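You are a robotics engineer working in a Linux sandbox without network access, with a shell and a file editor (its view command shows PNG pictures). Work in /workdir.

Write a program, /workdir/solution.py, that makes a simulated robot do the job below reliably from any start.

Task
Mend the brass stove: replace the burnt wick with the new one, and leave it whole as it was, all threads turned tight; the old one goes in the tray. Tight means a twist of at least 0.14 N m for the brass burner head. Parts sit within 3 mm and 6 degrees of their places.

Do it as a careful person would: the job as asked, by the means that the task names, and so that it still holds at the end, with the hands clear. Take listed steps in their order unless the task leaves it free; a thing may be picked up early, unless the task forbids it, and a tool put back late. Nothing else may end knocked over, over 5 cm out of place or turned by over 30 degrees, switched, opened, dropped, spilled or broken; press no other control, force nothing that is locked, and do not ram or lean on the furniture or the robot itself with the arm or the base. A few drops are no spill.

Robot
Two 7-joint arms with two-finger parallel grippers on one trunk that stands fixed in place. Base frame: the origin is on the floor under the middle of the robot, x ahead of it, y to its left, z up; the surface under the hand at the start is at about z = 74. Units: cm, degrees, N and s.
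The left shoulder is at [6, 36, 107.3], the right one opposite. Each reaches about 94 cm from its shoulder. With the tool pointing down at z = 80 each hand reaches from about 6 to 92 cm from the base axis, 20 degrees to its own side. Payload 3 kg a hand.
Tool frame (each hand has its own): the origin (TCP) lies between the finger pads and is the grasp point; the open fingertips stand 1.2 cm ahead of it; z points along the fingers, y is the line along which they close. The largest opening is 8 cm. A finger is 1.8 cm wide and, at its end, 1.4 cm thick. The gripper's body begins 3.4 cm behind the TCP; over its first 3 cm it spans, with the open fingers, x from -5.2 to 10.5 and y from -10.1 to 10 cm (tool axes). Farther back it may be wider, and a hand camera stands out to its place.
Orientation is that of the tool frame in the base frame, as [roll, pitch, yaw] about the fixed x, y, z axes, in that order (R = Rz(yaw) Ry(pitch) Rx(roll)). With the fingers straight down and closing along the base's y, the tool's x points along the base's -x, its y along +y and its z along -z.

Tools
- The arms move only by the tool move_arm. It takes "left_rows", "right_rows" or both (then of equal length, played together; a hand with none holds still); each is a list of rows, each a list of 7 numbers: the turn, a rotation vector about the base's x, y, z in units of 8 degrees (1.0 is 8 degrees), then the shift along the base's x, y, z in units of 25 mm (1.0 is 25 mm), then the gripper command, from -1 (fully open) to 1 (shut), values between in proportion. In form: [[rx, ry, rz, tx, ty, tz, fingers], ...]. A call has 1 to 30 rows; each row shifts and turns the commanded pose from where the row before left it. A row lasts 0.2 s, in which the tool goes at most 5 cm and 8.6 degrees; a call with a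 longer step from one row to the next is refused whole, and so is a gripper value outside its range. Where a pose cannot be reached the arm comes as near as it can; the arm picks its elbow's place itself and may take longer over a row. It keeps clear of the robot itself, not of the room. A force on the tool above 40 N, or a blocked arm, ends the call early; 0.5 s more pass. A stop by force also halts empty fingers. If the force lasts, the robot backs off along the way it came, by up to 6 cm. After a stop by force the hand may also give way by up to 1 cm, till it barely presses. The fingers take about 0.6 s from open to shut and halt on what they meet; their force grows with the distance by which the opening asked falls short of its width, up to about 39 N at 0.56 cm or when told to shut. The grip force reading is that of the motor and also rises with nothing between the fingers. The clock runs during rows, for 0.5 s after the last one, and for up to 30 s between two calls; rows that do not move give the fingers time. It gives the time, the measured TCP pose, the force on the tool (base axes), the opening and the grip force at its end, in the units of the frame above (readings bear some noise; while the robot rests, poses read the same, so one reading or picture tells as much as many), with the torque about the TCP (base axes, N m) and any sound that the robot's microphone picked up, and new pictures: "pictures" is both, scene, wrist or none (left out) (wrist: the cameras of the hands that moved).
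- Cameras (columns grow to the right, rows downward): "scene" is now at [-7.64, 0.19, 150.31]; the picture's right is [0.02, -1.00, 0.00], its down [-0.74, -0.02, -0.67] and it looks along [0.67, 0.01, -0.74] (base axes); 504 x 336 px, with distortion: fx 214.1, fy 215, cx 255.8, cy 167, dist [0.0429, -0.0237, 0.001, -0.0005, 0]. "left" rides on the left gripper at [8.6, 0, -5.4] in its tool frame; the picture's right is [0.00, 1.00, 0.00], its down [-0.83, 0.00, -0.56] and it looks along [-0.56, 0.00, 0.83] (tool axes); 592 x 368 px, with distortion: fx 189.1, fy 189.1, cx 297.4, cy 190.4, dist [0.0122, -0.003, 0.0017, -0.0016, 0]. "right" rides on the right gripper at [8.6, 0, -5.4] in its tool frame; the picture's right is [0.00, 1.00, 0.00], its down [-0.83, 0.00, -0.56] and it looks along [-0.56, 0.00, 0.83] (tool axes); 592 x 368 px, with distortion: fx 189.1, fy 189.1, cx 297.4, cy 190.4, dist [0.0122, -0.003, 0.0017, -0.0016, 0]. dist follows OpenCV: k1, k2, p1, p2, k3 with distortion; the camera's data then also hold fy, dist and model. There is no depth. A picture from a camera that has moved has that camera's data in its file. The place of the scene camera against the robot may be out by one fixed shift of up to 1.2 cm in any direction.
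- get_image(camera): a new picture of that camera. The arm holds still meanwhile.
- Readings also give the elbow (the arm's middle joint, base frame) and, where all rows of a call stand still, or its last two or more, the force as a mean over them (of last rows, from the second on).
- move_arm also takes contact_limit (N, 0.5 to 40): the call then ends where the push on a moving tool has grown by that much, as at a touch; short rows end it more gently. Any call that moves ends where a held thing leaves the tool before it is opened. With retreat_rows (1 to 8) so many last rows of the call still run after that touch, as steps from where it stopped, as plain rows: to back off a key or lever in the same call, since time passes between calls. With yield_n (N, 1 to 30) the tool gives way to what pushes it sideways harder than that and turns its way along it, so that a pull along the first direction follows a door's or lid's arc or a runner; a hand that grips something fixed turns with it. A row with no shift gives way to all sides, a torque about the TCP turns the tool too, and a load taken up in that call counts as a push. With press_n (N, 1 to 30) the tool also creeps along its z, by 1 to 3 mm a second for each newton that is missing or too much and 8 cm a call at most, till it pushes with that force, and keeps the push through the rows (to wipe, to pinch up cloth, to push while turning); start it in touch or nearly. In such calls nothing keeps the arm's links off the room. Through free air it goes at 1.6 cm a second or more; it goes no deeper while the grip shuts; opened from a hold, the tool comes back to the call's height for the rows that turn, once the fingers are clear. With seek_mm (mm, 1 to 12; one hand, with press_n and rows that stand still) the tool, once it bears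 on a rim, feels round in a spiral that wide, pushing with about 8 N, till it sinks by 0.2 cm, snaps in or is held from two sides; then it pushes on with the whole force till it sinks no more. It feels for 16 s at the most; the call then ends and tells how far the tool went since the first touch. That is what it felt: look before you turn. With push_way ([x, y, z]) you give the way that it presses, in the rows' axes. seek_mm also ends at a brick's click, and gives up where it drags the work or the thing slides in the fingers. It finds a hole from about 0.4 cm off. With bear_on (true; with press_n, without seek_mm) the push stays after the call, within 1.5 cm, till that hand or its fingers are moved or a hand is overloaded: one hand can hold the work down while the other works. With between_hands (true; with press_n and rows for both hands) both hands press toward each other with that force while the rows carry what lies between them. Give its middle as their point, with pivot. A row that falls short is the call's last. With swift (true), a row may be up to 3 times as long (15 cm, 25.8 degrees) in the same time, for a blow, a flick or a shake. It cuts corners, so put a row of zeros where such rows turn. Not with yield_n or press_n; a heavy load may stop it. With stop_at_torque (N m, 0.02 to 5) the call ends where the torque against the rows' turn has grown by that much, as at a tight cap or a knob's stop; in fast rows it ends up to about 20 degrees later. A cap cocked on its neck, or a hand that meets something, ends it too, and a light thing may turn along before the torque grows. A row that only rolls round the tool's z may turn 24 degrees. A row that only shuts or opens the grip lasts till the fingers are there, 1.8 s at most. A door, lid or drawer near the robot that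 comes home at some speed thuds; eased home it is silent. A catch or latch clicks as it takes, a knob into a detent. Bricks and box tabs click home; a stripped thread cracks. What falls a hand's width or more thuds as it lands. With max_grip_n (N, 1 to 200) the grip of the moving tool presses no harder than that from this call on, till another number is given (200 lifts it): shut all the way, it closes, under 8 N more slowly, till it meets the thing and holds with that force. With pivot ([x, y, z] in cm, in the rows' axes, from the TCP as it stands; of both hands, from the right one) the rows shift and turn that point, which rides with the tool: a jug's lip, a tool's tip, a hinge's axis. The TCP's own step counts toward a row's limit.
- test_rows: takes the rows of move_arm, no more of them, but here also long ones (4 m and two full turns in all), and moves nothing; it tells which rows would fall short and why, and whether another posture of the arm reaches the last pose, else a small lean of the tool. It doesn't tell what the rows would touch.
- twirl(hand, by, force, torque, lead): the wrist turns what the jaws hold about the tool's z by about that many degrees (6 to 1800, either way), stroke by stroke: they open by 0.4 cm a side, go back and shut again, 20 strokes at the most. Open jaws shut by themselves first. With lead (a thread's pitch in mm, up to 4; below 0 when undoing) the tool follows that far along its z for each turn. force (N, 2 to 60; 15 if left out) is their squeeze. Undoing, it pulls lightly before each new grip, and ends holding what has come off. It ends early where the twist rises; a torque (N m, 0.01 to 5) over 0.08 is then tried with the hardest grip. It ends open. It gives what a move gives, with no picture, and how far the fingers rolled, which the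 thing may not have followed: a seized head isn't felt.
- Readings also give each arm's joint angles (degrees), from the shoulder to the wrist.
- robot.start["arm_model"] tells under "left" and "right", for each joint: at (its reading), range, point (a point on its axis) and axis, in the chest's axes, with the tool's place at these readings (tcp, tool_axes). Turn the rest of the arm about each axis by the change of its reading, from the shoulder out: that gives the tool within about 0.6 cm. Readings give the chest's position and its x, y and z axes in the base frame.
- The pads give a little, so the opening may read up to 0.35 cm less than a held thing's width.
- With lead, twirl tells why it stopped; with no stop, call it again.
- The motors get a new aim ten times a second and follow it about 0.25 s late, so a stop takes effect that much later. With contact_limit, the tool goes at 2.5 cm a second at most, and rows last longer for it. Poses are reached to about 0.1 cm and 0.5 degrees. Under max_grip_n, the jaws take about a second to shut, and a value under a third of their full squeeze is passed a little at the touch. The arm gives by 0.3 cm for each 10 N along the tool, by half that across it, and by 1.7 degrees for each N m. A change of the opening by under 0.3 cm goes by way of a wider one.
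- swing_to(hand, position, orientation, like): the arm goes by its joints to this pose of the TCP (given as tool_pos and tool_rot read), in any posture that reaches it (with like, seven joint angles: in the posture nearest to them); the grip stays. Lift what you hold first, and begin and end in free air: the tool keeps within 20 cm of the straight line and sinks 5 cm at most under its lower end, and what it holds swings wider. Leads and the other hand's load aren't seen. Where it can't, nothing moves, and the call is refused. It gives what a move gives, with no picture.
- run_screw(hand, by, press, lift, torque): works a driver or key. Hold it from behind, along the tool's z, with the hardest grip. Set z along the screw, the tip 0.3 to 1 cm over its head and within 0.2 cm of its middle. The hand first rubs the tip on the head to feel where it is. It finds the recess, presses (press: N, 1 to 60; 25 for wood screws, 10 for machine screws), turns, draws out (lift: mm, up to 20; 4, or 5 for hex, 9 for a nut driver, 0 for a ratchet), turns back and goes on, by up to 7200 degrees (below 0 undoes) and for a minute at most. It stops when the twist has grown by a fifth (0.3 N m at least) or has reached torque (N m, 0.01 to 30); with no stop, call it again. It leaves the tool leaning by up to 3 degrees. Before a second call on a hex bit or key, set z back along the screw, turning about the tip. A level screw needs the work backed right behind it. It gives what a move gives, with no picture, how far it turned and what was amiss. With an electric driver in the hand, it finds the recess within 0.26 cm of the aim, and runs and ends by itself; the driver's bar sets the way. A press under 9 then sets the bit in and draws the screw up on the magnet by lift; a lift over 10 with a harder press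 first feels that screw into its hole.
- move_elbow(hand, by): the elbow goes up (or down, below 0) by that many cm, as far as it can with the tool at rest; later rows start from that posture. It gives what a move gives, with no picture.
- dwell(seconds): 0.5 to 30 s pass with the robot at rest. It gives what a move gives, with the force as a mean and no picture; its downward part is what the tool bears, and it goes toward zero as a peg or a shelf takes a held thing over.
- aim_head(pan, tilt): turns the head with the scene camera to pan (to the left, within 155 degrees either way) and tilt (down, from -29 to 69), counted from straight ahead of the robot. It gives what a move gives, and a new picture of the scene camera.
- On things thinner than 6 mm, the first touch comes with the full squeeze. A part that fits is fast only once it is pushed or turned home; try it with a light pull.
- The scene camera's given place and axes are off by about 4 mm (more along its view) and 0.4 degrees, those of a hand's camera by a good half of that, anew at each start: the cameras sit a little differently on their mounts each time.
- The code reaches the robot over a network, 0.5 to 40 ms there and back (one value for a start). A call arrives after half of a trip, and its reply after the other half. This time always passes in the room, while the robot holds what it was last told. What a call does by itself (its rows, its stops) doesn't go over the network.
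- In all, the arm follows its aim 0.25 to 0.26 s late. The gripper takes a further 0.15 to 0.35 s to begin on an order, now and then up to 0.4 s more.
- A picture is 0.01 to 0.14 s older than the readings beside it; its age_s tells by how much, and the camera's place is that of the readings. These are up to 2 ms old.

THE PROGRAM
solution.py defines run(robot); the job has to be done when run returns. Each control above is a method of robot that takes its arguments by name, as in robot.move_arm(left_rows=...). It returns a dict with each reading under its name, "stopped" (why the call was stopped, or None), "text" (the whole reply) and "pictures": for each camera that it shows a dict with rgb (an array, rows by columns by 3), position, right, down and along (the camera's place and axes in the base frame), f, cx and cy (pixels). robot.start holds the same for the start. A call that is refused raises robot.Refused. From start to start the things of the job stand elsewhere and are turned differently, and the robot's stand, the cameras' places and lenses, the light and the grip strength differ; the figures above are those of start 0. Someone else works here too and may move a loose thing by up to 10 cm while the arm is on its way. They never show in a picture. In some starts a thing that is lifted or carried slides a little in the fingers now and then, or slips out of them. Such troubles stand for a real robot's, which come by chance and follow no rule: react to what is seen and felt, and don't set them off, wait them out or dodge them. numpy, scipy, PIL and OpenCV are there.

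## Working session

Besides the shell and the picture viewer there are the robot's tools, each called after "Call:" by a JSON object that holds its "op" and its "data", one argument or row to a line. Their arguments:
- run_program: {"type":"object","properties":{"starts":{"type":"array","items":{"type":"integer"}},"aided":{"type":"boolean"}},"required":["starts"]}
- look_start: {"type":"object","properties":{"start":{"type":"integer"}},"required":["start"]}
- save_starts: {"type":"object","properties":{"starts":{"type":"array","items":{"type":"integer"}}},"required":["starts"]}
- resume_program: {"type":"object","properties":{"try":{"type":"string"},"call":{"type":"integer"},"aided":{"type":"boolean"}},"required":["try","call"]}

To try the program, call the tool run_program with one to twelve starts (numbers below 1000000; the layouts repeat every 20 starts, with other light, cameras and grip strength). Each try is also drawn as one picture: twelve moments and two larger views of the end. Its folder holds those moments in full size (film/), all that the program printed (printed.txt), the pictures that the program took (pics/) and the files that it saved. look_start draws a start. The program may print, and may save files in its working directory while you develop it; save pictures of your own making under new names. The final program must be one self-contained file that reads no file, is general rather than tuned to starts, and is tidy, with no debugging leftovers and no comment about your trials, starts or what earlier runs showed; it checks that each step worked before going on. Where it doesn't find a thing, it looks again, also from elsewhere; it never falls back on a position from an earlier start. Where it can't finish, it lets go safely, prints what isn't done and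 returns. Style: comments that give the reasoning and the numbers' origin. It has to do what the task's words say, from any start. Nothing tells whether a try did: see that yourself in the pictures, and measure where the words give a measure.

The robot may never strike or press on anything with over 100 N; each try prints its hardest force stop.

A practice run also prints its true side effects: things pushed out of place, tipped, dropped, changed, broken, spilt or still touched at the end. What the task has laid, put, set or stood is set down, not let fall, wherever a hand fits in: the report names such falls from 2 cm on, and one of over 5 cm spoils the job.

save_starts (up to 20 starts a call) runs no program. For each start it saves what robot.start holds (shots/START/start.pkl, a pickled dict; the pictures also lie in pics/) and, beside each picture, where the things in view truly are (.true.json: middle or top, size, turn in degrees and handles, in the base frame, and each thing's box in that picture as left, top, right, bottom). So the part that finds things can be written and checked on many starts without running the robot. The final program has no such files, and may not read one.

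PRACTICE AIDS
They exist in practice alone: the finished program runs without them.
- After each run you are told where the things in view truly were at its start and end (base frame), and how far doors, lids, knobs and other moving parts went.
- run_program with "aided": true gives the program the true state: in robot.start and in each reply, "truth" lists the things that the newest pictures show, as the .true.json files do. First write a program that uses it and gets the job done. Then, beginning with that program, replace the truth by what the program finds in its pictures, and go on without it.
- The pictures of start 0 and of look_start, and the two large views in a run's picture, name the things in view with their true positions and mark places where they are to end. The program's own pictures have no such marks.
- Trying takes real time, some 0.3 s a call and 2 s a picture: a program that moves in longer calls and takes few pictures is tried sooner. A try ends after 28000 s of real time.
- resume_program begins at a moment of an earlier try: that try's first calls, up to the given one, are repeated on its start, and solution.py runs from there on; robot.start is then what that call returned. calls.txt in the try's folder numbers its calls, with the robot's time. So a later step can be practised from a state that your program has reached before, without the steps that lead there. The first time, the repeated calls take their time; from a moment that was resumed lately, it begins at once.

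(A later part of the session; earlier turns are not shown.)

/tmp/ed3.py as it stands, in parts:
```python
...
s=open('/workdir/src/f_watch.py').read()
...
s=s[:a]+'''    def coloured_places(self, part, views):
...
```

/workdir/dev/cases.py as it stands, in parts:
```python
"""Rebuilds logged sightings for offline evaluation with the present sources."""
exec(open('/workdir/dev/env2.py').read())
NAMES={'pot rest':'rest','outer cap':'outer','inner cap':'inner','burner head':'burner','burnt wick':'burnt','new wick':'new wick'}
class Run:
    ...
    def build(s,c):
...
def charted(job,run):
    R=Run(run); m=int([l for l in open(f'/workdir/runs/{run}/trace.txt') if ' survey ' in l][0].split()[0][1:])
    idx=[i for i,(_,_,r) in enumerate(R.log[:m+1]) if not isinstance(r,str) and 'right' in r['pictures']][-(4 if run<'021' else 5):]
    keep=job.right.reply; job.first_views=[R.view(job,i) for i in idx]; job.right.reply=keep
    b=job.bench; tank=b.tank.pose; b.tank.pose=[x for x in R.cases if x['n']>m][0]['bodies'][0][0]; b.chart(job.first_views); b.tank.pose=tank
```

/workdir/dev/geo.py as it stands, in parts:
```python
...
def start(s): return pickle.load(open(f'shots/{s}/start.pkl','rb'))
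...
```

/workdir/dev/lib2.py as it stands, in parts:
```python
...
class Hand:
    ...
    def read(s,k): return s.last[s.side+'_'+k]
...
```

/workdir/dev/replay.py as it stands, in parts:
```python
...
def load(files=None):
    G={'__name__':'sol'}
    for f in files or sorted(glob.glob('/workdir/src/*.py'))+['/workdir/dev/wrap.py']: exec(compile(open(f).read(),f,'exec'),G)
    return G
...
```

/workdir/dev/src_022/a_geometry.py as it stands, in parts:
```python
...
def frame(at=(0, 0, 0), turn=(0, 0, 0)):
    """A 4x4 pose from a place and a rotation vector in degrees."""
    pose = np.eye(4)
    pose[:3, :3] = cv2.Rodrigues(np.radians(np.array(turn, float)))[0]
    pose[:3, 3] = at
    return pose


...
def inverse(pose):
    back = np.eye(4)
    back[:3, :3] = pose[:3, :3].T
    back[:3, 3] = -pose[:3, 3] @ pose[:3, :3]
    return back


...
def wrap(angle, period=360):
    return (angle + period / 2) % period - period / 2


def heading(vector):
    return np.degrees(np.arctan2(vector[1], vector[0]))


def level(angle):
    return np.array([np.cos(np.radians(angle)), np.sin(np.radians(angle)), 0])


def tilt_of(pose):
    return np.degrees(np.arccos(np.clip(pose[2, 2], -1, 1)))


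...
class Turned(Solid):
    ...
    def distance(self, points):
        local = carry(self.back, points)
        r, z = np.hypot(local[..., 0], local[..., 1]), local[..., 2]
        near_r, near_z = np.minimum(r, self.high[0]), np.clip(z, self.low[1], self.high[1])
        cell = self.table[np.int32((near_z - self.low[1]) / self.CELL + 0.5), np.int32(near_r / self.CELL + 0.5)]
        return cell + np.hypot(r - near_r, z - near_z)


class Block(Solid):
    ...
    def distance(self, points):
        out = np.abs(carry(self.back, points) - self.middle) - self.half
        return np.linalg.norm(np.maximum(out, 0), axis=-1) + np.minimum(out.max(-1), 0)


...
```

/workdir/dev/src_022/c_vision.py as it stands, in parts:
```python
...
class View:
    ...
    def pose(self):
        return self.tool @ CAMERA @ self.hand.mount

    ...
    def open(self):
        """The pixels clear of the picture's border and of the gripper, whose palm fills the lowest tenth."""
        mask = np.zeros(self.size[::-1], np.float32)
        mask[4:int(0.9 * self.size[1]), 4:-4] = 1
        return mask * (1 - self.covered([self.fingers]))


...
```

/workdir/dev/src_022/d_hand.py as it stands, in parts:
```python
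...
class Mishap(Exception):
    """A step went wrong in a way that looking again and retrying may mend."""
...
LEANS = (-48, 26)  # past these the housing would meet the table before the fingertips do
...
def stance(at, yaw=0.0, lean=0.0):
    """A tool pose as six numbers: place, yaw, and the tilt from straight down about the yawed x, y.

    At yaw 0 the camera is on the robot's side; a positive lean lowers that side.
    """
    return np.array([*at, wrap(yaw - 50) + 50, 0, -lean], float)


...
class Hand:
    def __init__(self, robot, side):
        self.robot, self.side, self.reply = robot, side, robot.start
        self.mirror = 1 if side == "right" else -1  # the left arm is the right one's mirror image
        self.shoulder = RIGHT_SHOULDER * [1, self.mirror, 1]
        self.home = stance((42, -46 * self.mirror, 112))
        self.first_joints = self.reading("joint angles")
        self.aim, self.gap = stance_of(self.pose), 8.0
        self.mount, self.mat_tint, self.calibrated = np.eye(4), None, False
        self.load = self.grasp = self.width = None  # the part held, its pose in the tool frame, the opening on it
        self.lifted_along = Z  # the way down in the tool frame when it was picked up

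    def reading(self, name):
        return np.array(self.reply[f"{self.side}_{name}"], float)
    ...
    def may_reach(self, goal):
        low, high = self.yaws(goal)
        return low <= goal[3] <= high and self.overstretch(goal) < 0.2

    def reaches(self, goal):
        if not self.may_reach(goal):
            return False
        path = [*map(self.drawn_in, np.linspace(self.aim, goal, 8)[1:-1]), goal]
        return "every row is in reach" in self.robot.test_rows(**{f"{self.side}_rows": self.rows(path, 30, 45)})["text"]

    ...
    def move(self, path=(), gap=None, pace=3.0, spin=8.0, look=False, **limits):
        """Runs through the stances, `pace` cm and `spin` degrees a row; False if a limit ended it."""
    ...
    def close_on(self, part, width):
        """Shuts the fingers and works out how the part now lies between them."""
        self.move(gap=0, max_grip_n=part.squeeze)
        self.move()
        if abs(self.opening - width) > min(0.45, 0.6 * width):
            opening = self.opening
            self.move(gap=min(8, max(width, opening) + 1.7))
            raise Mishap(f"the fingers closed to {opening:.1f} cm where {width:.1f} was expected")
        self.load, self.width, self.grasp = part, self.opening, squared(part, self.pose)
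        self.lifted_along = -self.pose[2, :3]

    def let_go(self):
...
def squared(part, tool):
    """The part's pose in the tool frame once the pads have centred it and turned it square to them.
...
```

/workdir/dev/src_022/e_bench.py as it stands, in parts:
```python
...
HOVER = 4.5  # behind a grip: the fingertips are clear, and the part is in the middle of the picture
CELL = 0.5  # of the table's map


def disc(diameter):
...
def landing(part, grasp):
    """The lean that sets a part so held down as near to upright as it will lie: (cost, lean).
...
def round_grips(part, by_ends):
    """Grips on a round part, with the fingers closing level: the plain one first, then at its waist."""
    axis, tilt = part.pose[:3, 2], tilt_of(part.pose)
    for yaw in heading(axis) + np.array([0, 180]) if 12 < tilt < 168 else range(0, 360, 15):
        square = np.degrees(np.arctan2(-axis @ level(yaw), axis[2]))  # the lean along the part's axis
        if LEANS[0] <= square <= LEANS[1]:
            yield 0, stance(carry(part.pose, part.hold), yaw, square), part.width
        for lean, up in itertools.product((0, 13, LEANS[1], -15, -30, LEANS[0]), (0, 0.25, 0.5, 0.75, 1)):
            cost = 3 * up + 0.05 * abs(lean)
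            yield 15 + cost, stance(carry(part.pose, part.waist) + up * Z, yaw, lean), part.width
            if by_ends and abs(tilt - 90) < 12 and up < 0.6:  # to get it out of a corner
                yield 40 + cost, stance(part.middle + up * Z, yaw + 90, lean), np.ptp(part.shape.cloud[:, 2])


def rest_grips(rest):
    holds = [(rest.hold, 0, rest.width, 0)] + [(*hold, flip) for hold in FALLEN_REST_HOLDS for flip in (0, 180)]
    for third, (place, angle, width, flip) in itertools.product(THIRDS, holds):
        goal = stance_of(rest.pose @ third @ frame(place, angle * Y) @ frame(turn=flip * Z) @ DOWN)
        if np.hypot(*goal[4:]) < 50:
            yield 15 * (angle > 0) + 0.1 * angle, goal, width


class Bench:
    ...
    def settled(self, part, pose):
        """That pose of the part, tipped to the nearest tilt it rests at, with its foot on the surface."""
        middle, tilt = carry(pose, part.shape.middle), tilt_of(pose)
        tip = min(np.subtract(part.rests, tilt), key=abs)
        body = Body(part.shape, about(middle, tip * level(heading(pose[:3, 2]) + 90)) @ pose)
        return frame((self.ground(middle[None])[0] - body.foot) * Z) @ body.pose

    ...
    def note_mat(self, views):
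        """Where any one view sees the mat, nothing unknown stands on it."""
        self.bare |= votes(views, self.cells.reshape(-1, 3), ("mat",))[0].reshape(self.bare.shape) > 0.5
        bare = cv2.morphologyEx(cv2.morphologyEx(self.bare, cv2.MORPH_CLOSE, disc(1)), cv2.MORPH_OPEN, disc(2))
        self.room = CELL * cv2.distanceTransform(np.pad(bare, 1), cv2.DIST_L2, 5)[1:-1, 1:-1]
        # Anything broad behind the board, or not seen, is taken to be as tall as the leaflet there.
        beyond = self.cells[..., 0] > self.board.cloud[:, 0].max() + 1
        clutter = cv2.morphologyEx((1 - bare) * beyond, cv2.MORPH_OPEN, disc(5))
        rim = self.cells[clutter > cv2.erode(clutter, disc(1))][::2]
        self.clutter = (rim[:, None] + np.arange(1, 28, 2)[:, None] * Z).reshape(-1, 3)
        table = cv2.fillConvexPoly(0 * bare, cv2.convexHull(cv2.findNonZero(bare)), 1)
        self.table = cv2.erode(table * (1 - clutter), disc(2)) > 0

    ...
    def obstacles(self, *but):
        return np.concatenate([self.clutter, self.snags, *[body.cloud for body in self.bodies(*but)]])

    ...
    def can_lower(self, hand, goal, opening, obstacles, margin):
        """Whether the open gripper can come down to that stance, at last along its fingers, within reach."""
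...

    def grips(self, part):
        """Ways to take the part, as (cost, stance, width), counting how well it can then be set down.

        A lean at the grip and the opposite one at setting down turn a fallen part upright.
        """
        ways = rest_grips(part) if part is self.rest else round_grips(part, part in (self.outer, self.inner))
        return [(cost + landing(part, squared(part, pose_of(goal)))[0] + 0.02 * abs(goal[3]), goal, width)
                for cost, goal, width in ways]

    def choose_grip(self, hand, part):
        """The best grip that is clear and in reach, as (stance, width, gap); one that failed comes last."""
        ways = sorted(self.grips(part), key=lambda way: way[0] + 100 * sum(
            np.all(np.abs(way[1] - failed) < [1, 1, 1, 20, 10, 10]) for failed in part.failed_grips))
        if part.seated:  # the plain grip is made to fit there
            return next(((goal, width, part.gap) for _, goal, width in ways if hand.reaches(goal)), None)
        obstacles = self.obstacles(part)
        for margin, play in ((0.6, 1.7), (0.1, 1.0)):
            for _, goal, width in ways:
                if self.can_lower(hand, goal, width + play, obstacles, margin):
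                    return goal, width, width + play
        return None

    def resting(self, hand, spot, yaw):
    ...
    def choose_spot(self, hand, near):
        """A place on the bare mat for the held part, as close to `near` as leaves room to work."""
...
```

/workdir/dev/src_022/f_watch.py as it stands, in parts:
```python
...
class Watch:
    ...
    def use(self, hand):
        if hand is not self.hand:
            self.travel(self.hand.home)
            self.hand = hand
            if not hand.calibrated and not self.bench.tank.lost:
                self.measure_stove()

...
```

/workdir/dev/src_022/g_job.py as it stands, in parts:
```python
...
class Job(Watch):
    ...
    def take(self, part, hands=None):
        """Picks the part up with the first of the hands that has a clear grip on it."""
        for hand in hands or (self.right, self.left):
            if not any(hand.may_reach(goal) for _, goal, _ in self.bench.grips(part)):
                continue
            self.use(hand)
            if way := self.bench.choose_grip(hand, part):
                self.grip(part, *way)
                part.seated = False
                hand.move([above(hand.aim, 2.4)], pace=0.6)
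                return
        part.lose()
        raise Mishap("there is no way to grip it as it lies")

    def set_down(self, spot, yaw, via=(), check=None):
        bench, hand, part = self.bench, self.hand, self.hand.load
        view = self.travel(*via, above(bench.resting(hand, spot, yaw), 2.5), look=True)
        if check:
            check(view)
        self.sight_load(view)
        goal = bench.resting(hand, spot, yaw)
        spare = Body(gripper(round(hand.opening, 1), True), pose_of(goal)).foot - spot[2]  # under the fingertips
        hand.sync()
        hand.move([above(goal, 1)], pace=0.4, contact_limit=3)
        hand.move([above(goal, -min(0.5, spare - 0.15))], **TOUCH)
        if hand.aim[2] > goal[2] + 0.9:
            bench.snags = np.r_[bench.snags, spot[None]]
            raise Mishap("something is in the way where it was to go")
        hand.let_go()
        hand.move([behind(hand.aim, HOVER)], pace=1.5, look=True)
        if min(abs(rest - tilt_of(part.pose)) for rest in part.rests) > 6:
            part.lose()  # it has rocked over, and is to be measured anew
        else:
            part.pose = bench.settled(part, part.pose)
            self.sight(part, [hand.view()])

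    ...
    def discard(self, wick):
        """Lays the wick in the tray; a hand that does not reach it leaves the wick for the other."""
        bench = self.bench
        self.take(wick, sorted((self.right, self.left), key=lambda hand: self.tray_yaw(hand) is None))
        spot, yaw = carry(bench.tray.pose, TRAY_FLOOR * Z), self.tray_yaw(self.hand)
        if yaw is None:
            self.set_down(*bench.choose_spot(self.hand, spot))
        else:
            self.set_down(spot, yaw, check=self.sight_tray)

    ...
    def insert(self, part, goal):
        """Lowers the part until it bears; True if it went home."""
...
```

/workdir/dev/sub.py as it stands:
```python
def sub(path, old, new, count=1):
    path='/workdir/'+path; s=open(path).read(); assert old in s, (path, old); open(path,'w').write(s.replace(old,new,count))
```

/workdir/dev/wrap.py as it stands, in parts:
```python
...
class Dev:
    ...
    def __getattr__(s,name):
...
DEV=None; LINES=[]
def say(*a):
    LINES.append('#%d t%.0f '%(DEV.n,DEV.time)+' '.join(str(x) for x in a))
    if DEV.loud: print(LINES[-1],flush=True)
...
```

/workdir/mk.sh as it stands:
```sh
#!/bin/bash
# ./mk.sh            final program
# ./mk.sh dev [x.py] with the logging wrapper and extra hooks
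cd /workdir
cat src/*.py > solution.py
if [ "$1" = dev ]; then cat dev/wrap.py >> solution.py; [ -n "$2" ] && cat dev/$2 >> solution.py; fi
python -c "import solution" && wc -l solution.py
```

View /workdir/view/out.png

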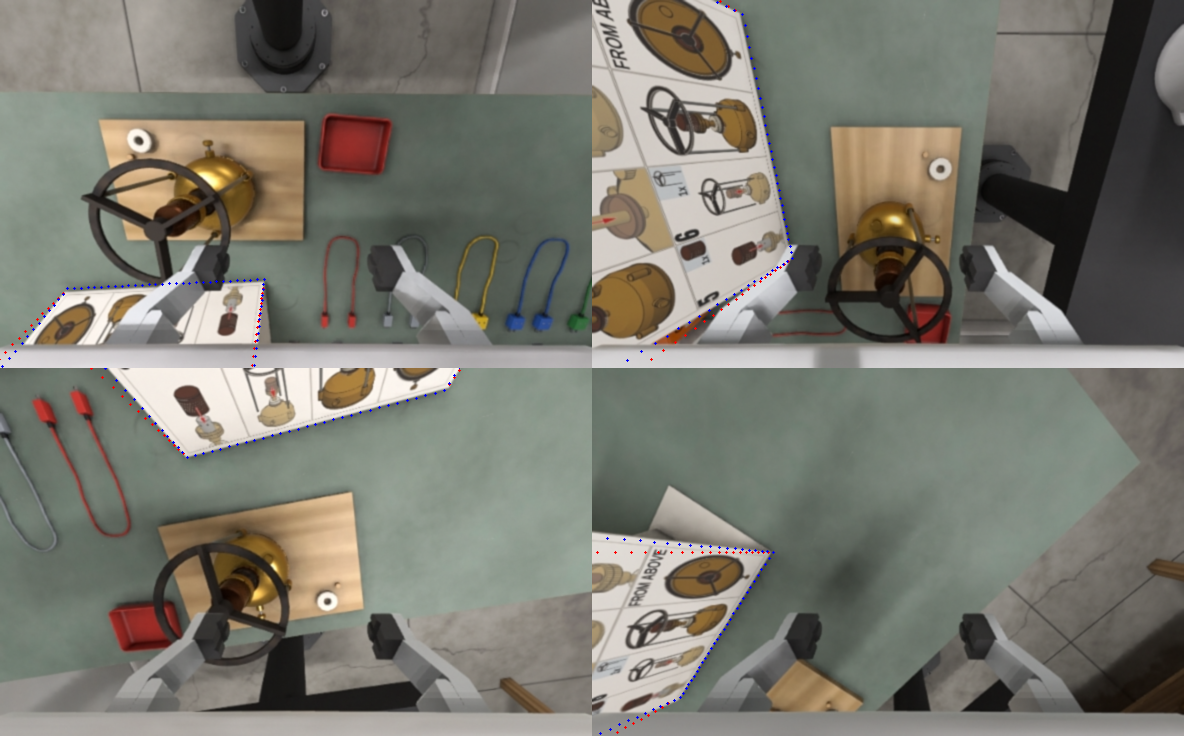

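```bash
cd /workdir && cat > /tmp/e6.py <<'E'
import sys; sys.path.insert(0,'/workdir/dev')
from sub import sub
sub('src/e_bench.py','''        # Anything broad behind the board, or not seen, is taken to be as tall as the leaflet there.
''','''        # Anything broad behind the board, or not seen, is taken to rise like the leaflet there:
        # 27 high, leaning back by 24 degrees or more.
''')
sub('src/e_bench.py','np.arange(1, 28, 2)[:, None] * Z)','np.arange(1, 28, 2)[:, None] * [0.45, 0, 1])')
sub('src/e_bench.py','''def rest_grips(rest):''','''def askew_grips(part):
    """Grips at any yaw, just good enough to fetch a lying part out from beside the tank."""
    for yaw in range(0, 360, 15):
        across = level(yaw + 90)
        spread = (part.cloud - part.middle) @ across
        middle = part.middle + across * (spread.max() + spread.min()) / 2
        for lean, up in itertools.product(GRIP_LEANS, (0, 0.3, 0.6)):
            yield 300 + 3 * up + 2 * np.ptp(spread), stance(middle + up * Z, yaw, lean), np.ptp(spread)


def rest_grips(rest):''')
sub('src/e_bench.py','itertools.product((0, 13, LEANS[1], -15, -30, LEANS[0]), (0, 0.25','itertools.product(GRIP_LEANS, (0, 0.25')
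sub('src/e_bench.py','''CELL = 0.5  # of the table's map
''','''CELL = 0.5  # of the table's map
GRIP_LEANS = (0, 7, 13, 20, LEANS[1], -15, -30, LEANS[0])
''')
sub('src/e_bench.py','''        obstacles = self.obstacles(part)
        for margin, play in ((0.6, 1.7), (0.1, 1.0)):
            for _, goal, width in ways:
                if self.can_lower(hand, goal, width + play, obstacles, margin):
                    return goal, width, width + play
''','''        obstacles = self.obstacles(part)
        askew = [] if part is self.rest else sorted(askew_grips(part), key=lambda way: way[0])
        for kind, (margin, play) in itertools.product((ways, askew), ((0.6, 1.7), (0.1, 1.0))):
            for _, goal, width in kind:
                if self.can_lower(hand, goal, width + play, obstacles, margin):
                    return goal, width, width + play
''')
E
python /tmp/e6.py && cat > /tmp/w2.py <<'E'
exec(open('/workdir/dev/cases.py').read())
run=sys.argv[1]
R=Run(run); c=[c for c in R.cases if c['name']=='sight' and c['args'][0]==('part','burner head')][0]
job,a=R.build(c); charted(job,run); b=job.bench; h=job.right; h.load=None
Hand.reaches=lambda s,g: s.may_reach(g)
rng=np.random.default_rng(0); print(b.axis)
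for part in (b.outer,b.inner,b.head,b.burnt):
    keep=part.pose; part.seated=False; res=[]; t0=time.process_time()
    while len(res)<20:
        r=rng.uniform(7,11); m=b.axis+r*level(rng.uniform(0,360)); tilt=rng.choice(part.rests)
        part.pose=b.settled(part,frame(m,tilt*level(rng.uniform(0,360)))@frame(-part.shape.middle))
        if b.tank.distance(part.cloud).min()<0.0: continue
        w=b.choose_grip(h,part) or b.choose_grip(job.left,part); res.append(w is not None)
        if w is None: print('   ',part.name,'r %.1f at %.0f tilt %d axis-vs-radial %.0f gap %.1f'%(r,heading(m-b.axis),tilt,wrap(heading(part.pose[:3,2])-heading(m-b.axis),180),b.tank.distance(part.cloud).min()))
    print(part.name,np.mean(res),time.process_time()-t0); part.pose=keep
E
(OMP_NUM_THREADS=1 python /tmp/w2.py 021_start15 > /tmp/o1 & OMP_NUM_THREADS=1 python /tmp/w2.py 021_start14 > /tmp/o2; wait); cat /tmp/o1 /tmp/o2
```

```text
[55.48 -7.06 75.19]
    outer cap r 8.2 at 152 tilt 180 axis-vs-radial -52 gap 0.1
outer cap 0.95 51.440745069
inner cap 1.0 37.638435832000006
burner head 1.0 8.903465359000009
burnt wick 1.0 33.87728557400001
[ 55.53 -12.01  75.2 ]
    outer cap r 8.2 at 152 tilt 180 axis-vs-radial -52 gap 0.1
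outer cap 0.95 41.057078698
inner cap 1.0 26.430603867000002
burner head 1.0 8.32937028100001
burnt wick 1.0 35.57513076299999
```

```bash
cd /workdir && cat > /tmp/e7.py <<'E'
import sys; sys.path.insert(0,'/workdir/dev')
from sub import sub
sub('src/d_hand.py','''        self.move(gap=0, max_grip_n=part.squeeze)
        self.move()
        if abs(self.opening - width) > min(0.45, 0.6 * width):
            opening = self.opening
            self.move(gap=min(8, max(width, opening) + 1.7))
            raise Mishap(f"the fingers closed to {opening:.1f} cm where {width:.1f} was expected")
        self.load, self.width, self.grasp = part, self.opening, squared(part, self.pose)
        self.lifted_along = -self.pose[2, :3]
''','''        self.askew = 0.2 < abs(self.pose[:3, 1] @ part.pose[:3, 2]) < 0.97
        self.move(gap=0, max_grip_n=15 if self.askew else part.squeeze)  # a hard squeeze might shoot it out
        self.move()
        play = min(0.45, 0.6 * width)
        if not (0.8 if self.askew else width - play) < self.opening < width + play:
            opening = self.opening
            self.move(gap=min(8, max(width, opening) + 1.7))
            raise Mishap(f"the fingers closed to {opening:.1f} cm where {width:.1f} was expected")
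        self.load, self.width, self.lifted_along = part, self.opening, -self.pose[2, :3]
        self.grasp = inverse(self.pose) @ part.pose if self.askew else squared(part, self.pose)
''')
sub('src/d_hand.py','''        self.lifted_along = Z  # the way down in the tool frame when it was picked up
''','''        self.lifted_along = Z  # the way down in the tool frame when it was picked up
        self.askew = False  # the pads met it at a slant, so it may have turned between them
''')
sub('src/e_bench.py','''        ways = sorted(self.grips(part), key=lambda way: way[0] + 100 * sum(
            np.all(np.abs(way[1] - failed) < [1, 1, 1, 20, 10, 10]) for failed in part.failed_grips))
        if part.seated:  # the plain grip is made to fit there
            return next(((goal, width, part.gap) for _, goal, width in ways if hand.reaches(goal)), None)
        obstacles = self.obstacles(part)
        askew = [] if part is self.rest else sorted(askew_grips(part), key=lambda way: way[0])
        for kind, (margin, play) in itertools.product((ways, askew), ((0.6, 1.7), (0.1, 1.0))):
            for _, goal, width in kind:
                if self.can_lower(hand, goal, width + play, obstacles, margin):
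                    return goal, width, width + play
''','''        def rank(way):
            return way[0] + 100 * sum(np.all(np.abs(way[1] - failed) < [1, 1, 1, 20, 10, 10])
                                      for failed in part.failed_grips)

        ways = sorted(self.grips(part, askew), key=rank)
        if part.seated:  # the plain grip is made to fit there
            return next(((goal, width, part.gap) for _, goal, width in ways if hand.reaches(goal)), None)
        obstacles = self.obstacles(part)
        for margin, play in ((0.6, 1.7), (0.1, 1.0)):
            for _, goal, width in ways:
                if self.can_lower(hand, goal, width + play, obstacles, margin):
                    return goal, width, width + play
''')
sub('src/e_bench.py','def choose_grip(self, hand, part):','def choose_grip(self, hand, part, askew):')
sub('src/e_bench.py','''    def grips(self, part):''','''    def grips(self, part, askew=False):''')
sub('src/e_bench.py','''        ways = rest_grips(part) if part is self.rest else round_grips''','''        if askew:
            return [] if part is self.rest else list(askew_grips(part))
        ways = rest_grips(part) if part is self.rest else round_grips''')
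sub('src/e_bench.py','yield 300 + 3 * up + 2 * np.ptp(spread), stance','yield 3 * up + 2 * np.ptp(spread) + 0.02 * abs(lean), stance')
sub('src/g_job.py','''        """Picks the part up with the first of the hands that has a clear grip on it."""
        for hand in hands or (self.right, self.left):
            if not any(hand.may_reach(goal) for _, goal, _ in self.bench.grips(part)):
                continue
            self.use(hand)
            if way := self.bench.choose_grip(hand, part):
''','''        """Picks the part up with the first of the hands that has a clear grip on it, square if it can be."""
        for hand, askew in itertools.product(hands or (self.right, self.left), (False, True)):
            if not any(hand.may_reach(goal) for _, goal, _ in self.bench.grips(part, askew)):
                continue
            self.use(hand)
            if way := self.bench.choose_grip(hand, part, askew):
''')
sub('src/g_job.py','''        if hand.aim[2] > goal[2] + 0.9:
''','''        if hand.aim[2] > goal[2] + 0.9 and not hand.askew:
''')
sub('src/g_job.py','''        if min(abs(rest - tilt_of(part.pose)) for rest in part.rests) > 6:
''','''        if hand.askew or min(abs(rest - tilt_of(part.pose)) for rest in part.rests) > 6:
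''')
sub('src/g_job.py','''        """Lays the wick in the tray; a hand that does not reach it leaves the wick for the other."""
''','''        """Lays the wick in the tray, or beside it if this hand does not reach in or would have to lean."""
''')
sub('src/g_job.py','''        if yaw is None:
            self.set_down(*bench.choose_spot(self.hand, spot))
''','''        if yaw is None or abs(landing(wick, self.hand.grasp)[1]) > 15:
            self.set_down(*bench.choose_spot(self.hand, spot))
''')
E
python /tmp/e7.py && ./mk.sh && sed -i 's/w=b.choose_grip(h,part) or b.choose_grip(job.left,part)/w=b.choose_grip(h,part,False) or b.choose_grip(h,part,True) or b.choose_grip(job.left,part,False) or b.choose_grip(job.left,part,True)/' /tmp/w2.py && grep -h calibrate runs/021_*/trace.txt | cut -c1-70
```

```text
1730 solution.py
#17 t34 calibrate [60.49  3.02 75.19] yaw -0.4 ERR [-0.04  0.02] -0.4 
#153 t343 calibrate [60.64  3.25 75.19] yaw 2.4 ERR [-0.08  0.01] -0.6
#17 t37 calibrate [ 55.5  -11.97  75.2 ] yaw -120.1 ERR [-0.03  0.03] 
#17 t37 calibrate [55.5  -6.98 75.19] yaw 119.9 ERR [-0.03  0.02] 119.
#17 t36 calibrate [60.5 -2.  75.2] yaw 0.0 ERR [-0.03  0.  ] 0.0 mount
#153 t345 calibrate [60.85 -1.77 75.2 ] yaw 3.0 ERR [-0.08 -0.02] -0.0
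#17 t36 calibrate [55.5  -6.99 75.2 ] yaw 120.1 ERR [-0.03  0.01] 120.
#17 t35 calibrate [55.5  -6.98 75.14] yaw -0.3 ERR [-0.03  0.02] -0.3 
#17 t36 calibrate [65.51 -1.97 75.18] yaw -120.1 ERR [-0.02  0.03] -12
#152 t348 calibrate [65.76 -1.57 75.18] yaw 5.6 ERR [-0.07 -0.06] -0.4
#17 t37 calibrate [60.49 -2.   75.16] yaw 0.0 ERR [-0.04 -0.  ] 0.0 mo
#17 t37 calibrate [ 60.5  -11.98  75.2 ] yaw -0.1 ERR [-0.03  0.02] -0
```

```bash
cd /workdir && cat > dev/x5.py <<'E'

# ---- practice only: lets go of loads at random to exercise the recovery
import random
INJ=dict(at=None,left=2,rng=None)
def arm_drop(hand):
    if INJ['rng'] is None: INJ['rng']=random.Random(repr(DEV.start['left_wrist_force'])+repr(DEV.start['right_wrist_force']))
    g=INJ['rng']; INJ['at']=None
    if INJ['left'] and g.random()<0.3: INJ['at']=g.uniform(1.5,10) if g.random()<0.5 else g.uniform(10,50); INJ['hand']=hand
_close=Hand.close_on
def close_on(s,part,width):
    _close(s,part,width)
    if not (part.name=='burner head' and part.seated): arm_drop(s)
Hand.close_on=close_on
_let=Hand.let_go
def let_go(s): INJ['at']=None; _let(s)
Hand.let_go=let_go
_lifts=Job.lifts_off
def lifts_off(s,h):
    r=_lifts(s,h)
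    if r: arm_drop(s.hand)
    return r
Job.lifts_off=lifts_off
def dev_move(s,**kw):
    call=Dev.__getattr__(s,'move_arm')
    h=INJ.get('hand'); key=h and h.side+'_rows'
    if INJ['at'] is None or not h.load or key not in kw or 'contact_limit' in kw or 'press_n' in kw: return call(**kw)
    rows=kw[key]; gone=np.cumsum([2.5*np.linalg.norm(r[3:6]) for r in rows])
    if gone[-1]<INJ['at']: INJ['at']-=gone[-1]; return call(**kw)
    i=int(np.searchsorted(gone,INJ['at'])); INJ['at']=None; INJ['left']-=1
    g=float(np.clip(1-(h.opening+0.6)/4,-1,1))
    new=rows[:i]+[r[:6]+[g] for r in rows[i:i+3]]; new=new[:28]+[[0]*6+[g]]*2
    call(**{key:new,'pictures':'none'}); r=dict(call(**{key:[[0]*6+[g]]*3,'pictures':'none'}))
    say('INJECTED DROP',h.load.name,r[h.side+'_tool_pos']); print('(injected: %s)'%h.load.name)
    r['stopped']='the held thing left the tool'; return r
Dev.move_arm=dev_move
E
./mk.sh dev x5.py
```

```text
1857 solution.py
```

Call:
{"op": "run_program", "data": {
  "starts": [20,21,22,23,24,25],
  "aided": true
}}

```text
start 20: the program ran to its end; ended at 806 s after 377 calls; force stops 0; side effects: none; picture: runs/023_start20/film.png
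truly, at the start (base frame, cm): new wick middle [48.9, -31.2, 75.5], turned 170.0 degrees; drilled outer cap middle [60.5, -12.0, 87.9], turned -90.0 degrees; three legged pot rest middle [60.6, -12.0, 84.6], turned -90.0 degrees; brass burner head middle [60.5, -12.0, 86.2], turned -90.0 degrees; burnt wick middle [60.5, -12.0, 82.6], turned -90.0 degrees; scrap tray top [59.0, 16.2, 74.4], turned -61.0 degrees; brass stove tank middle [59.7, -12.0, 80.1], turned -90.0 degrees; brass stove project board middle [59.5, -14.0, 75.0], turned -90.0 degrees; tray middle [59.0, 16.2, 75.3], turned -61.0 degrees; red lead middle [78.4, 11.0, 74.3]
truly, at the end (base frame, cm): new wick middle [61.0, -11.7, 82.6], turned 87.0 degrees; drilled outer cap middle [60.9, -11.7, 87.9], turned -91.0 degrees; three legged pot rest middle [61.0, -11.7, 84.6], turned -84.0 degrees; brass burner head middle [61.0, -11.7, 86.2], turned -12.0 degrees; burnt wick middle [59.0, 16.0, 75.0], turned 26.0 degrees; scrap tray top [59.0, 16.2, 74.4], turned -61.0 degrees
(injected: burnt wick)
Trying to discard the burnt wick: it slipped out of the fingers
(injected: new wick)
Trying to put on the new wick: it slipped out of the fingers
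Trying to put on the new wick: the fingers met something on their way down
The wick is replaced, the stove is whole and tight, and the old wick is in the tray.
time 806.1 calls 377

start 21: the program ran to its end; ended at 1216 s after 405 calls; force stops 0; side effects: ps rest on the floor; picture: runs/023_start21/film.png
truly, at the start (base frame, cm): new wick middle [49.0, -32.3, 75.3], turned -60.0 degrees; drilled outer cap middle [55.5, -12.0, 87.9], turned -90.0 degrees; three legged pot rest middle [55.6, -12.0, 84.6], turned -90.0 degrees; brass burner head middle [55.5, -12.0, 86.2], turned -90.0 degrees; burnt wick middle [55.5, -12.0, 82.6], turned -90.0 degrees; scrap tray top [50.2, 16.6, 74.4], turned -110.0 degrees; tray middle [50.2, 16.6, 75.3], turned -110.0 degrees; brass stove tank middle [54.7, -12.0, 80.1], turned -90.0 degrees; brass stove project board middle [54.5, -14.0, 75.0], turned -90.0 degrees; red lead middle [73.4, 11.0, 74.3]; grey lead middle [73.4, 25.0, 74.2]; brass stove leaflet middle [90.6, -33.7, 87.3], turned -71.0 degrees
truly, at the end (base frame, cm): new wick middle [49.0, -32.3, 75.3], turned -60.0 degrees; drilled outer cap middle [55.5, -11.9, 87.9], turned -90.0 degrees; three legged pot rest middle [-12.5, -40.5, 7.0], turned 131.0 degrees; brass burner head middle [55.5, -12.0, 86.2], turned -90.0 degrees; burnt wick middle [55.5, -12.0, 82.6], turned -90.0 degrees; scrap tray top [50.2, 16.6, 74.4], turned -110.0 degrees
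(injected: pot rest)
Trying to take off the pot rest: it slipped out of the fingers
Trying to search the pot rest: the pot rest is nowhere to be seen
Trying to search the pot rest: the pot rest is nowhere to be seen
Trying to search the pot rest: the pot rest is nowhere to be seen
Trying to search the pot rest: the pot rest is nowhere to be seen
Trying to search the pot rest: the pot rest is nowhere to be seen
Trying to search the pot rest: the pot rest is nowhere to be seen
Trying to search the pot rest: the pot rest is nowhere to be seen
Trying to search the pot rest: the pot rest is nowhere to be seen
Trying to search the pot rest: the pot rest is nowhere to be seen
Trying to search the pot rest: the pot rest is nowhere to be seen
Trying to search the pot rest: the pot rest is nowhere to be seen
Trying to search the pot rest: the pot rest is nowhere to be seen
Stopped, as 12 tries to search the pot rest failed. Not done: the pot rest is not on the stove; the new wick is not on the stove; the burnt wick is not in the tray.
time 1216.5 calls 405

start 22: the program ran to its end; ended at 1176 s after 495 calls; force stops 0; side effects: ps outer on the floor; picture: runs/023_start22/film.png
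truly, at the start (base frame, cm): new wick middle [62.3, -18.6, 75.8], turned -56.0 degrees; drilled outer cap middle [65.5, -2.0, 87.9], turned -90.0 degrees; three legged pot rest middle [65.6, -2.0, 84.6], turned -90.0 degrees; brass burner head middle [65.5, -2.0, 86.2], turned -90.0 degrees; burnt wick middle [65.5, -2.0, 82.6], turned -90.0 degrees; scrap tray top [64.7, 21.0, 74.4], turned -100.0 degrees; tray middle [64.7, 21.0, 75.3], turned -100.0 degrees; brass stove tank middle [64.7, -2.0, 80.1], turned -90.0 degrees; brass stove project board middle [64.5, -4.0, 75.0], turned -90.0 degrees; grey lead middle [83.4, 35.0, 74.2]; red lead middle [83.4, 21.0, 74.3]
truly, at the end (base frame, cm): new wick middle [65.7, -1.1, 82.6], turned -55.0 degrees; small inner cap middle [65.8, -1.2, 87.5], turned -94.0 degrees; drilled outer cap middle [24.4, -7.2, 1.8], turned -106.0 degrees; three legged pot rest middle [65.5, -53.8, 81.0], turned -90.0 degrees; brass burner head middle [65.7, -1.2, 86.2], turned -73.0 degrees; burnt wick middle [64.3, 20.9, 75.0], turned -96.0 degrees; scrap tray top [64.7, 21.0, 74.4], turned -100.0 degrees
(injected: outer cap)
Trying to take off the outer cap: it slipped out of the fingers
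Trying to take off the outer cap: there is no way to grip it as it lies
(injected: burner head)
Trying to take off the burner head: it slipped out of the fingers
Trying to put on the outer cap: there is no way to grip it as it lies
Trying to put on the outer cap: there is no way to grip it as it lies
Trying to put on the outer cap: there is no way to grip it as it lies
Trying to put on the outer cap: there is no way to grip it as it lies
Trying to put on the outer cap: there is no way to grip it as it lies
Trying to put on the outer cap: there is no way to grip it as it lies
Trying to put on the outer cap: there is no way to grip it as it lies
Trying to put on the outer cap: there is no way to grip it as it lies
Trying to put on the outer cap: there is no way to grip it as it lies
Trying to put on the outer cap: there is no way to grip it as it lies
Trying to put on the outer cap: there is no way to grip it as it lies
Stopped, as 12 tries to search the outer cap failed. Not done: the pot rest is not on the stove; the outer cap is not on the stove.
time 1176.2 calls 495

start 23: the program ran to its end; ended at 1073 s after 473 calls; force stops 0; side effects: ps outer on the floor; picture: runs/023_start23/film.png
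truly, at the start (base frame, cm): new wick middle [66.4, -18.1, 75.8], turned -152.0 degrees; drilled outer cap middle [65.5, -7.0, 87.9], turned -90.0 degrees; three legged pot rest middle [65.6, -7.0, 84.6], turned -90.0 degrees; brass burner head middle [65.5, -7.0, 86.2], turned -90.0 degrees; burnt wick middle [65.5, -7.0, 82.6], turned -90.0 degrees; scrap tray top [64.1, 20.1, 74.4], turned -107.0 degrees; brass stove tank middle [64.7, -7.0, 80.1], turned -90.0 degrees; brass stove project board middle [64.5, -9.0, 75.0], turned -90.0 degrees; tray middle [64.1, 20.1, 75.3], turned -107.0 degrees
truly, at the end (base frame, cm): new wick middle [66.1, -6.7, 82.6], turned 152.0 degrees; small inner cap middle [66.1, -6.7, 87.5], turned -92.0 degrees; drilled outer cap middle [14.5, -21.5, 1.8], turned -179.0 degrees; three legged pot rest middle [65.4, -58.9, 81.0], turned -90.0 degrees; brass burner head middle [66.2, -6.7, 86.2], turned -128.0 degrees; burnt wick middle [64.2, 20.0, 75.0], turned -106.0 degrees; scrap tray top [64.1, 20.1, 74.4], turned -107.0 degrees
(injected: outer cap)
Trying to take off the outer cap: it slipped out of the fingers
Trying to search the outer cap: the outer cap is nowhere to be seen
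(injected: burner head)
Trying to take off the burner head: it slipped out of the fingers
Trying to put on the outer cap: there is no way to grip it as it lies
Trying to put on the outer cap: there is no way to grip it as it lies
Trying to put on the outer cap: there is no way to grip it as it lies
Trying to put on the outer cap: there is no way to grip it as it lies
Trying to put on the outer cap: there is no way to grip it as it lies
Trying to put on the outer cap: there is no way to grip it as it lies
Trying to put on the outer cap: there is no way to grip it as it lies
Trying to put on the outer cap: there is no way to grip it as it lies
Trying to put on the outer cap: there is no way to grip it as it lies
Trying to put on the outer cap: there is no way to grip it as it lies
Trying to put on the outer cap: there is no way to grip it as it lies
Stopped, as 12 tries to search the outer cap failed. Not done: the pot rest is not on the stove; the outer cap is not on the stove.
time 1073.3 calls 473

start 24: the program ran to its end; ended at 774 s after 338 calls; force stops 0; side effects: none; picture: runs/023_start24/film.png
truly, at the start (base frame, cm): new wick middle [47.0, -32.4, 75.2], turned 13.0 degrees; drilled outer cap middle [55.5, -12.0, 87.9], turned -90.0 degrees; three legged pot rest middle [55.6, -12.0, 84.6], turned -90.0 degrees; brass burner head middle [55.5, -12.0, 86.2], turned -90.0 degrees; burnt wick middle [55.5, -12.0, 82.6], turned -90.0 degrees; scrap tray top [51.3, 14.4, 74.4], turned -66.0 degrees; red lead middle [73.4, 11.0, 74.3]; grey lead middle [73.4, 25.0, 74.2]; tray middle [51.3, 14.4, 75.3], turned -66.0 degrees; brass stove leaflet middle [86.3, -40.6, 87.3], turned -99.0 degrees; red plug middle [85.2, 14.0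, 74.6], turned -90.0 degrees; red plug middle [85.2, 8.0, 74.6], turned -90.0 degrees; grey plug middle [85.1, 22.0, 74.5], turned -90.0 degrees
truly, at the end (base frame, cm): new wick middle [56.1, -11.2, 82.6], turned -74.0 degrees; drilled outer cap middle [56.1, -11.1, 87.9], turned -90.0 degrees; three legged pot rest middle [56.3, -11.2, 84.6], turned -88.0 degrees; brass burner head middle [56.2, -11.2, 86.2], turned 0.0 degrees; burnt wick middle [51.5, 14.4, 75.0], turned -64.0 degrees; scrap tray top [51.4, 14.4, 74.4], turned -66.0 degrees
(injected: inner cap)
Trying to take off the inner cap: it slipped out of the fingers
(injected: burner head)
Trying to put on the burner head: it slipped out of the fingers
Trying to put on the pot rest: the pot rest is not where it was
The wick is replaced, the stove is whole and tight, and the old wick is in the tray.
time 774.5 calls 338

start 25: the program ran to its end; ended at 703 s after 225 calls; force stops 0; side effects: none; picture: runs/023_start25/film.png
truly, at the start (base frame, cm): new wick middle [68.2, -42.3, 74.6], turned -85.0 degrees; drilled outer cap middle [70.5, -17.0, 87.9], turned -90.0 degrees; three legged pot rest middle [70.6, -17.0, 84.6], turned -90.0 degrees; brass burner head middle [70.5, -17.0, 86.2], turned -90.0 degrees; burnt wick middle [70.5, -17.0, 82.6], turned -90.0 degrees; scrap tray top [63.3, 10.4, 74.4], turned -73.0 degrees; tray middle [63.3, 10.4, 75.3], turned -73.0 degrees; brass stove tank middle [69.7, -17.0, 80.1], turned -90.0 degrees; brass stove project board middle [69.5, -19.0, 75.0], turned -90.0 degrees
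truly, at the end (base frame, cm): new wick middle [68.2, -42.3, 74.6], turned -85.0 degrees; small inner cap middle [76.5, -56.9, 75.1], turned 45.0 degrees; drilled outer cap middle [58.4, -52.9, 75.4], turned -90.0 degrees; three legged pot rest middle [69.3, -44.9, 79.2], turned -113.0 degrees; brass burner head middle [64.6, -60.8, 75.8], turned -64.0 degrees; burnt wick middle [63.4, 10.3, 75.0], turned -69.0 degrees; scrap tray top [63.3, 10.4, 74.4], turned -73.0 degrees
(injected: pot rest)
Trying to take off the pot rest: it slipped out of the fingers
Trying to put on the new wick: there is no way to grip it as it lies
Trying to put on the new wick: there is no way to grip it as it lies
Trying to put on the new wick: there is no way to grip it as it lies
Trying to put on the new wick: there is no way to grip it as it lies
Trying to put on the new wick: there is no way to grip it as it lies
Trying to put on the new wick: there is no way to grip it as it lies
Trying to put on the new wick: there is no way to grip it as it lies
Trying to put on the new wick: there is no way to grip it as it lies
Trying to put on the new wick: there is no way to grip it as it lies
Trying to put on the new wick: there is no way to grip it as it lies
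Trying to put on the new wick: there is no way to grip it as it lies
Trying to put on the new wick: there is no way to grip it as it lies
Stopped, as 12 tries to search the new wick failed. Not done: the pot rest is not on the stove; the outer cap is not on the stove; the inner cap is not on the stove; the burner head is not on the stove; the new wick is not on the stove; the head is not tight.
time 702.5 calls 225
```

```bash
cd /workdir; for s in 21 22 23 25; do echo "== $s"; grep -n -B3 -A9 INJECTED runs/023_start$s/trace.txt | cut -c1-220 | head -34; done
```

```text
== 21
8-#39 t97 grip pot rest at [ 57.59 -12.12  91.07  -0.2    0.1    0.2 ] F[0.5 0.3 0.4] T[ 0.05 -0.01  0.05] op 0.50 [1.14, 1.64] 1.2s
9-#42 t100 heard ['heard: thud']
10-#43 t101 heard ['heard: thud']
11:#43 t101 INJECTED DROP pot rest [54.01, -18.11, 96.31]
12-#43 t101 take_off ['pot rest'] RAISED Mishap it slipped out of the fingers [1.14, 1.64]
13-#50 t111 recognise_rest pot rest near [ 51.95 -18.09  81.1 ] False  [0.19] 7.5s
14-#56 t131 recognise_rest pot rest near [ 55.49 -62.02  80.18] False  [0.69] 6.2s
15-#62 t150 recognise_rest pot rest near [ 55.49 -37.02  80.18] False  [0.22] 7.5s
16-#68 t170 recognise_rest pot rest near [55.49 12.98 80.18] False  [0.21] 7.4s
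17-#74 t189 recognise_rest pot rest near [ 55.49 -12.02  84.56] False  [0.25] 7.4s
18-#74 t189 search ['pot rest'] RAISED Mishap the pot rest is nowhere to be seen [0.22, 0.21, 0.25]
19-#80 t209 recognise_rest pot rest near [ 51.95 -18.09  81.1 ] False  [0.19] 5.3s
20-#86 t227 recognise_rest pot rest near [ 55.49 -62.02  80.18] False  [0.21] 4.2s
== 22
13-#47 t116 sight outer cap [65.54 -2.   87.85] ERR [ 0.04 -0.   -0.05] tilt 0.0/0 [1.95] 0.2s
14-#50 t122 grip outer cap at [65.65 -2.04 88.35  0.1   0.4  -0.  ] F[ 0.2 -0.5 -0.1] T[-0.05  0.03  0.01] op 3.70 [1.27, 1.95] 0.8s
15-#53 t126 heard ['heard: thud, thud, thud, thud']
16:#54 t127 INJECTED DROP outer cap [65.44, -11.17, 89.41]
17-#54 t127 take_off ['outer cap'] RAISED Mishap it slipped out of the fingers [1.27, 1.95]
18-#60 t137 recognise outer cap near [ 65.33 -11.17  76.62] False  [] 0.3s
19-#76 t170 recognise outer cap near [63.51  4.52 76.31] False  [0.92, 0.96] 6.8s
20-#82 t189 recognise outer cap near [67.51  4.52 76.31] True (array([65.86,  3.24, 73.49]), 86, 'ERR [41.46 10.44 71.69] tilt 86.3/90') [1.2, 0.7] 6.5s
21-#87 t209 search ======== outer cap [0.96, 1.2, 0.7] 16.5s
22-#104 t240 calibrate [65.51 -1.97 75.21] yaw -0.1 ERR [-0.02  0.03] -0.1 mount [-0.06  0.5   0.15] [ 0.51 -0.11  0.1 ] [] 3.0s
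23-#104 t240 sight_stove [65.49 -1.95 75.21] yaw -0.1 ERR [-0.04  0.05] -0.1 [1.17] 5.3s
24-#104 t240 take_off ['outer cap'] RAISED Mishap there is no way to grip it as it lies [1.17]
25-#111 t268 recognise outer cap near [65.86  3.24 76.62] False  [0.62, 0.62] 7.5s
--
69-#232 t604 grip burner head at [ 65.5   -1.76  86.95 -72.     0.2   -0.2 ] F[ 0.1 -0.4  0.2] T[ 0.   -0.01 -0.01] op 4.33 [1.25, 1.58] 2.1s
70-#232 t604 grip_head rise 0.44 [1.25, 1.58] 2.1s
71-#233 t606 lifts_off True at [ 65.57  -1.74  87.74 -72.     0.2   -0.1 ] F[ 0.4 -0.7 -1. ] T[0.01 0.   0.  ] op 4.33 [] 0.2s
72:#236 t609 INJECTED DROP burner head [67.9, -9.55, 85.95]
73-#236 t609 take_off ['burner head'] RAISED Mishap it slipped out of the fingers [1.5, 1.25, 1.58]
74-#243 t620 recognise burner head near [67.91 -9.57 76.57] False  [] 0.3s
75-#259 t654 recognise burner head near [ 70.01 -15.48  76.31] True (array([ 69.86, -15.66,  77.06]), 143, 'ERR [-0.04  0.04  0.06] tilt 143.0/143') [1.58, 1.58] 14.1s
76-#259 t654 search ======== burner head [1.58, 1.58] 16.4s
77-#262 t679 sight_stove [65.7  -1.78 75.21] yaw 3.7 ERR [0.08 0.06] -0.3 [1.16] 0.3s
78-#262 t679 sight burnt wick [65.69 -1.79 82.61] ERR [0.19 0.01 0.01] tilt 0.0/0 [1.77] 0.1s
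79-#265 t685 grip burnt wick at [65.67 -1.89 83.72  0.3   0.   -0.  ] F[ 0.  -0.3  0.9] T[-0.02  0.02  0.03] op 3.72 [1.16, 1.77] 0.5s
80-#267 t690 sight_tray  [] 0.0s
81-#267 t690 sight_load burnt wick in hand [-0.02 -0.    0.01] [-0. -0.  0.] ERR [ 0.21 -0.02  0.08] tilt 0.1/0 [1.64, 1.68] 0.4s
== 23
14-#50 t123 grip outer cap at [65.34 -7.11 88.37 -0.1  -0.   -0.  ] F[ 0.  -0.9 -0.1] T[-0.02  0.   -0.02] op 3.65 [1.22, 1.92] 0.9s
15-#53 t127 heard ['heard: thud']
16-#54 t128 heard ['heard: thud, thud']
17:#54 t128 INJECTED DROP outer cap [65.29, -20.32, 87.55]
18-#54 t128 take_off ['outer cap'] RAISED Mishap it slipped out of the fingers [1.22, 1.92]
19-#60 t138 recognise outer cap near [ 65.48 -20.32  76.59] False  [] 0.4s
20-#86 t193 recognise outer cap near [65.47 -6.99 87.82] False  [1.19, 1.34] 6.7s
21-#86 t193 search ['outer cap'] RAISED Mishap the outer cap is nowhere to be seen [1.19, 1.34]
22-#92 t213 recognise outer cap near [ 65.48 -20.32  76.59] False  [] 0.2s
23-#118 t267 recognise outer cap near [ 63.47 -11.49  81.18] False  [] 0.4s
24-#135 t296 calibrate [65.49 -7.01 75.18] yaw 0.0 ERR [-0.04 -0.01] 0.0 mount [-0.03  0.1  -0.32] [-0.16  0.2  -0.01] [] 2.3s
25-#135 t296 sight_stove [65.47 -7.   75.18] yaw 0.0 ERR [-0.06  0.  ] 0.0 [1.11] 5.0s
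26-#141 t313 recognise outer cap near [102.99  11.49  75.08] True (array([104.95,  10.88,  75.83]), 90, 'ERR [90.45 32.38 74.03] tilt 90.0/90') [1.03, 1.0] 1.4s
--
66-#218 t506 grip burner head at [ 66.05  -6.6   86.96 -72.1    0.1   -0.2 ] F[-0.1 -0.7 -0.5] T[ 0.02 -0.04  0.02] op 4.38 [1.18, 1.36] 1.5s
67-#218 t506 grip_head rise 0.47 [1.18, 1.36] 1.5s
68-#219 t508 lifts_off True at [ 66.16  -6.6   87.69 -72.1    0.1   -0.2 ] F[ 0.6 -0.3 -0.3] T[0.   0.   0.02] op 4.38 [] 0.2s
69:#222 t511 INJECTED DROP burner head [67.04, -12.19, 87.67]
70-#222 t511 take_off ['burner head'] RAISED Mishap it slipped out of the fingers [1.44, 1.18, 1.36]
71-#229 t522 recognise burner head near [ 67.08 -12.28  76.54] False  [] 0.3s
72-#245 t553 recognise burner head near [ 63.99 -20.51  76.28] True (array([ 64.04, -20.43,  77.17]), 46, 'ERR [-0.06 -0.03  0.07] tilt 46.0/47') [1.54, 1.52] 13.1s
73-#245 t553 search ======== burner head [1.54, 1.52] 15.2s
74-#248 t578 sight_stove [66.1  -6.66 75.18] yaw 2.3 ERR [-0.03  0.11] 0.3 [1.05] 0.4s
75-#248 t578 sight burnt wick [66.14 -6.58 82.58] ERR [ 0.04  0.02 -0.02] tilt 0.0/0 [1.58] 0.2s
76-#251 t583 grip burnt wick at [66.09 -6.62 83.7   0.1   0.   -0.1 ] F[0.4 0.  0.6] T[ 0.02 -0.02 -0.02] op 3.70 [1.05, 1.58] 0.6s
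77-#253 t588 sight_tray  [] 0.0s
78-#253 t588 sight_load burnt wick in hand [-0.05  0.    0.02] [ 0.   0.1 -0. ] ERR [ 0.01 -0.04 -0.02] tilt 0.5/0 [1.55, 1.56] 0.5s
== 25
6-#36 t92 sight_stove [ 70.52 -16.96  75.19] yaw 0.2 ERR [-0.01  0.04] 0.2 [1.19] 0.6s
7-#36 t92 sight pot rest [ 70.52 -16.94  84.57] ERR [-0.08  0.06 -0.03] tilt 0.0/0 [1.7] 0.3s
8-#39 t97 grip pot rest at [ 72.64 -17.06  91.02  -0.3    0.1   -0.1 ] F[-0.1  1.  -0.1] T[-0.02  0.02  0.02] op 0.48 [1.19, 1.7] 1.1s
9:#43 t103 INJECTED DROP pot rest [69.31, -45.55, 92.54]
10-#43 t103 take_off ['pot rest'] RAISED Mishap it slipped out of the fingers [1.19, 1.7]
11-#50 t114 recognise_rest pot rest near [ 67.18 -45.57  79.91] True (array([ 69.26, -44.95,  79.22]), 'ERR [-0.04 -0.05  0.02] tilt 75.5/76') [1.44] 8.3s
12-#56 t135 sight pot rest [ 69.28 -44.95  79.16] ERR [-0.02 -0.05 -0.04] tilt 75.3/76 [1.43] 5.7s
13-#56 t135 search ======== pot rest [1.44, 1.43] 14.5s
14-#58 t146 sight_stove [ 70.48 -16.99  75.19] yaw -0.2 ERR [-0.05  0.01] -0.2 [1.24] 0.5s
15-#58 t146 sight outer cap [ 70.52 -16.98  87.83] ERR [ 0.02  0.02 -0.07] tilt 0.0/0 [1.91] 0.2s
16-#61 t152 grip outer cap at [ 70.33 -16.99  88.35  -0.2    0.4   -0.1 ] F[0.5 0.  0. ] T[0.02 0.02 0.01] op 3.68 [1.24, 1.91] 0.8s
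17-#64 t158 sight_load outer cap in hand [-0.19 -0.    0.01] [-0.   0.1 -0. ] ERR [-0.04  0.05 -0.03] tilt 0.1/1 [1.86, 1.86] 0.5s
18-#68 t165 sight outer cap [ 58.48 -52.93  75.43] ERR [ 0.08 -0.03  0.03] tilt 0.0/0 [1.59] 0.1s
```

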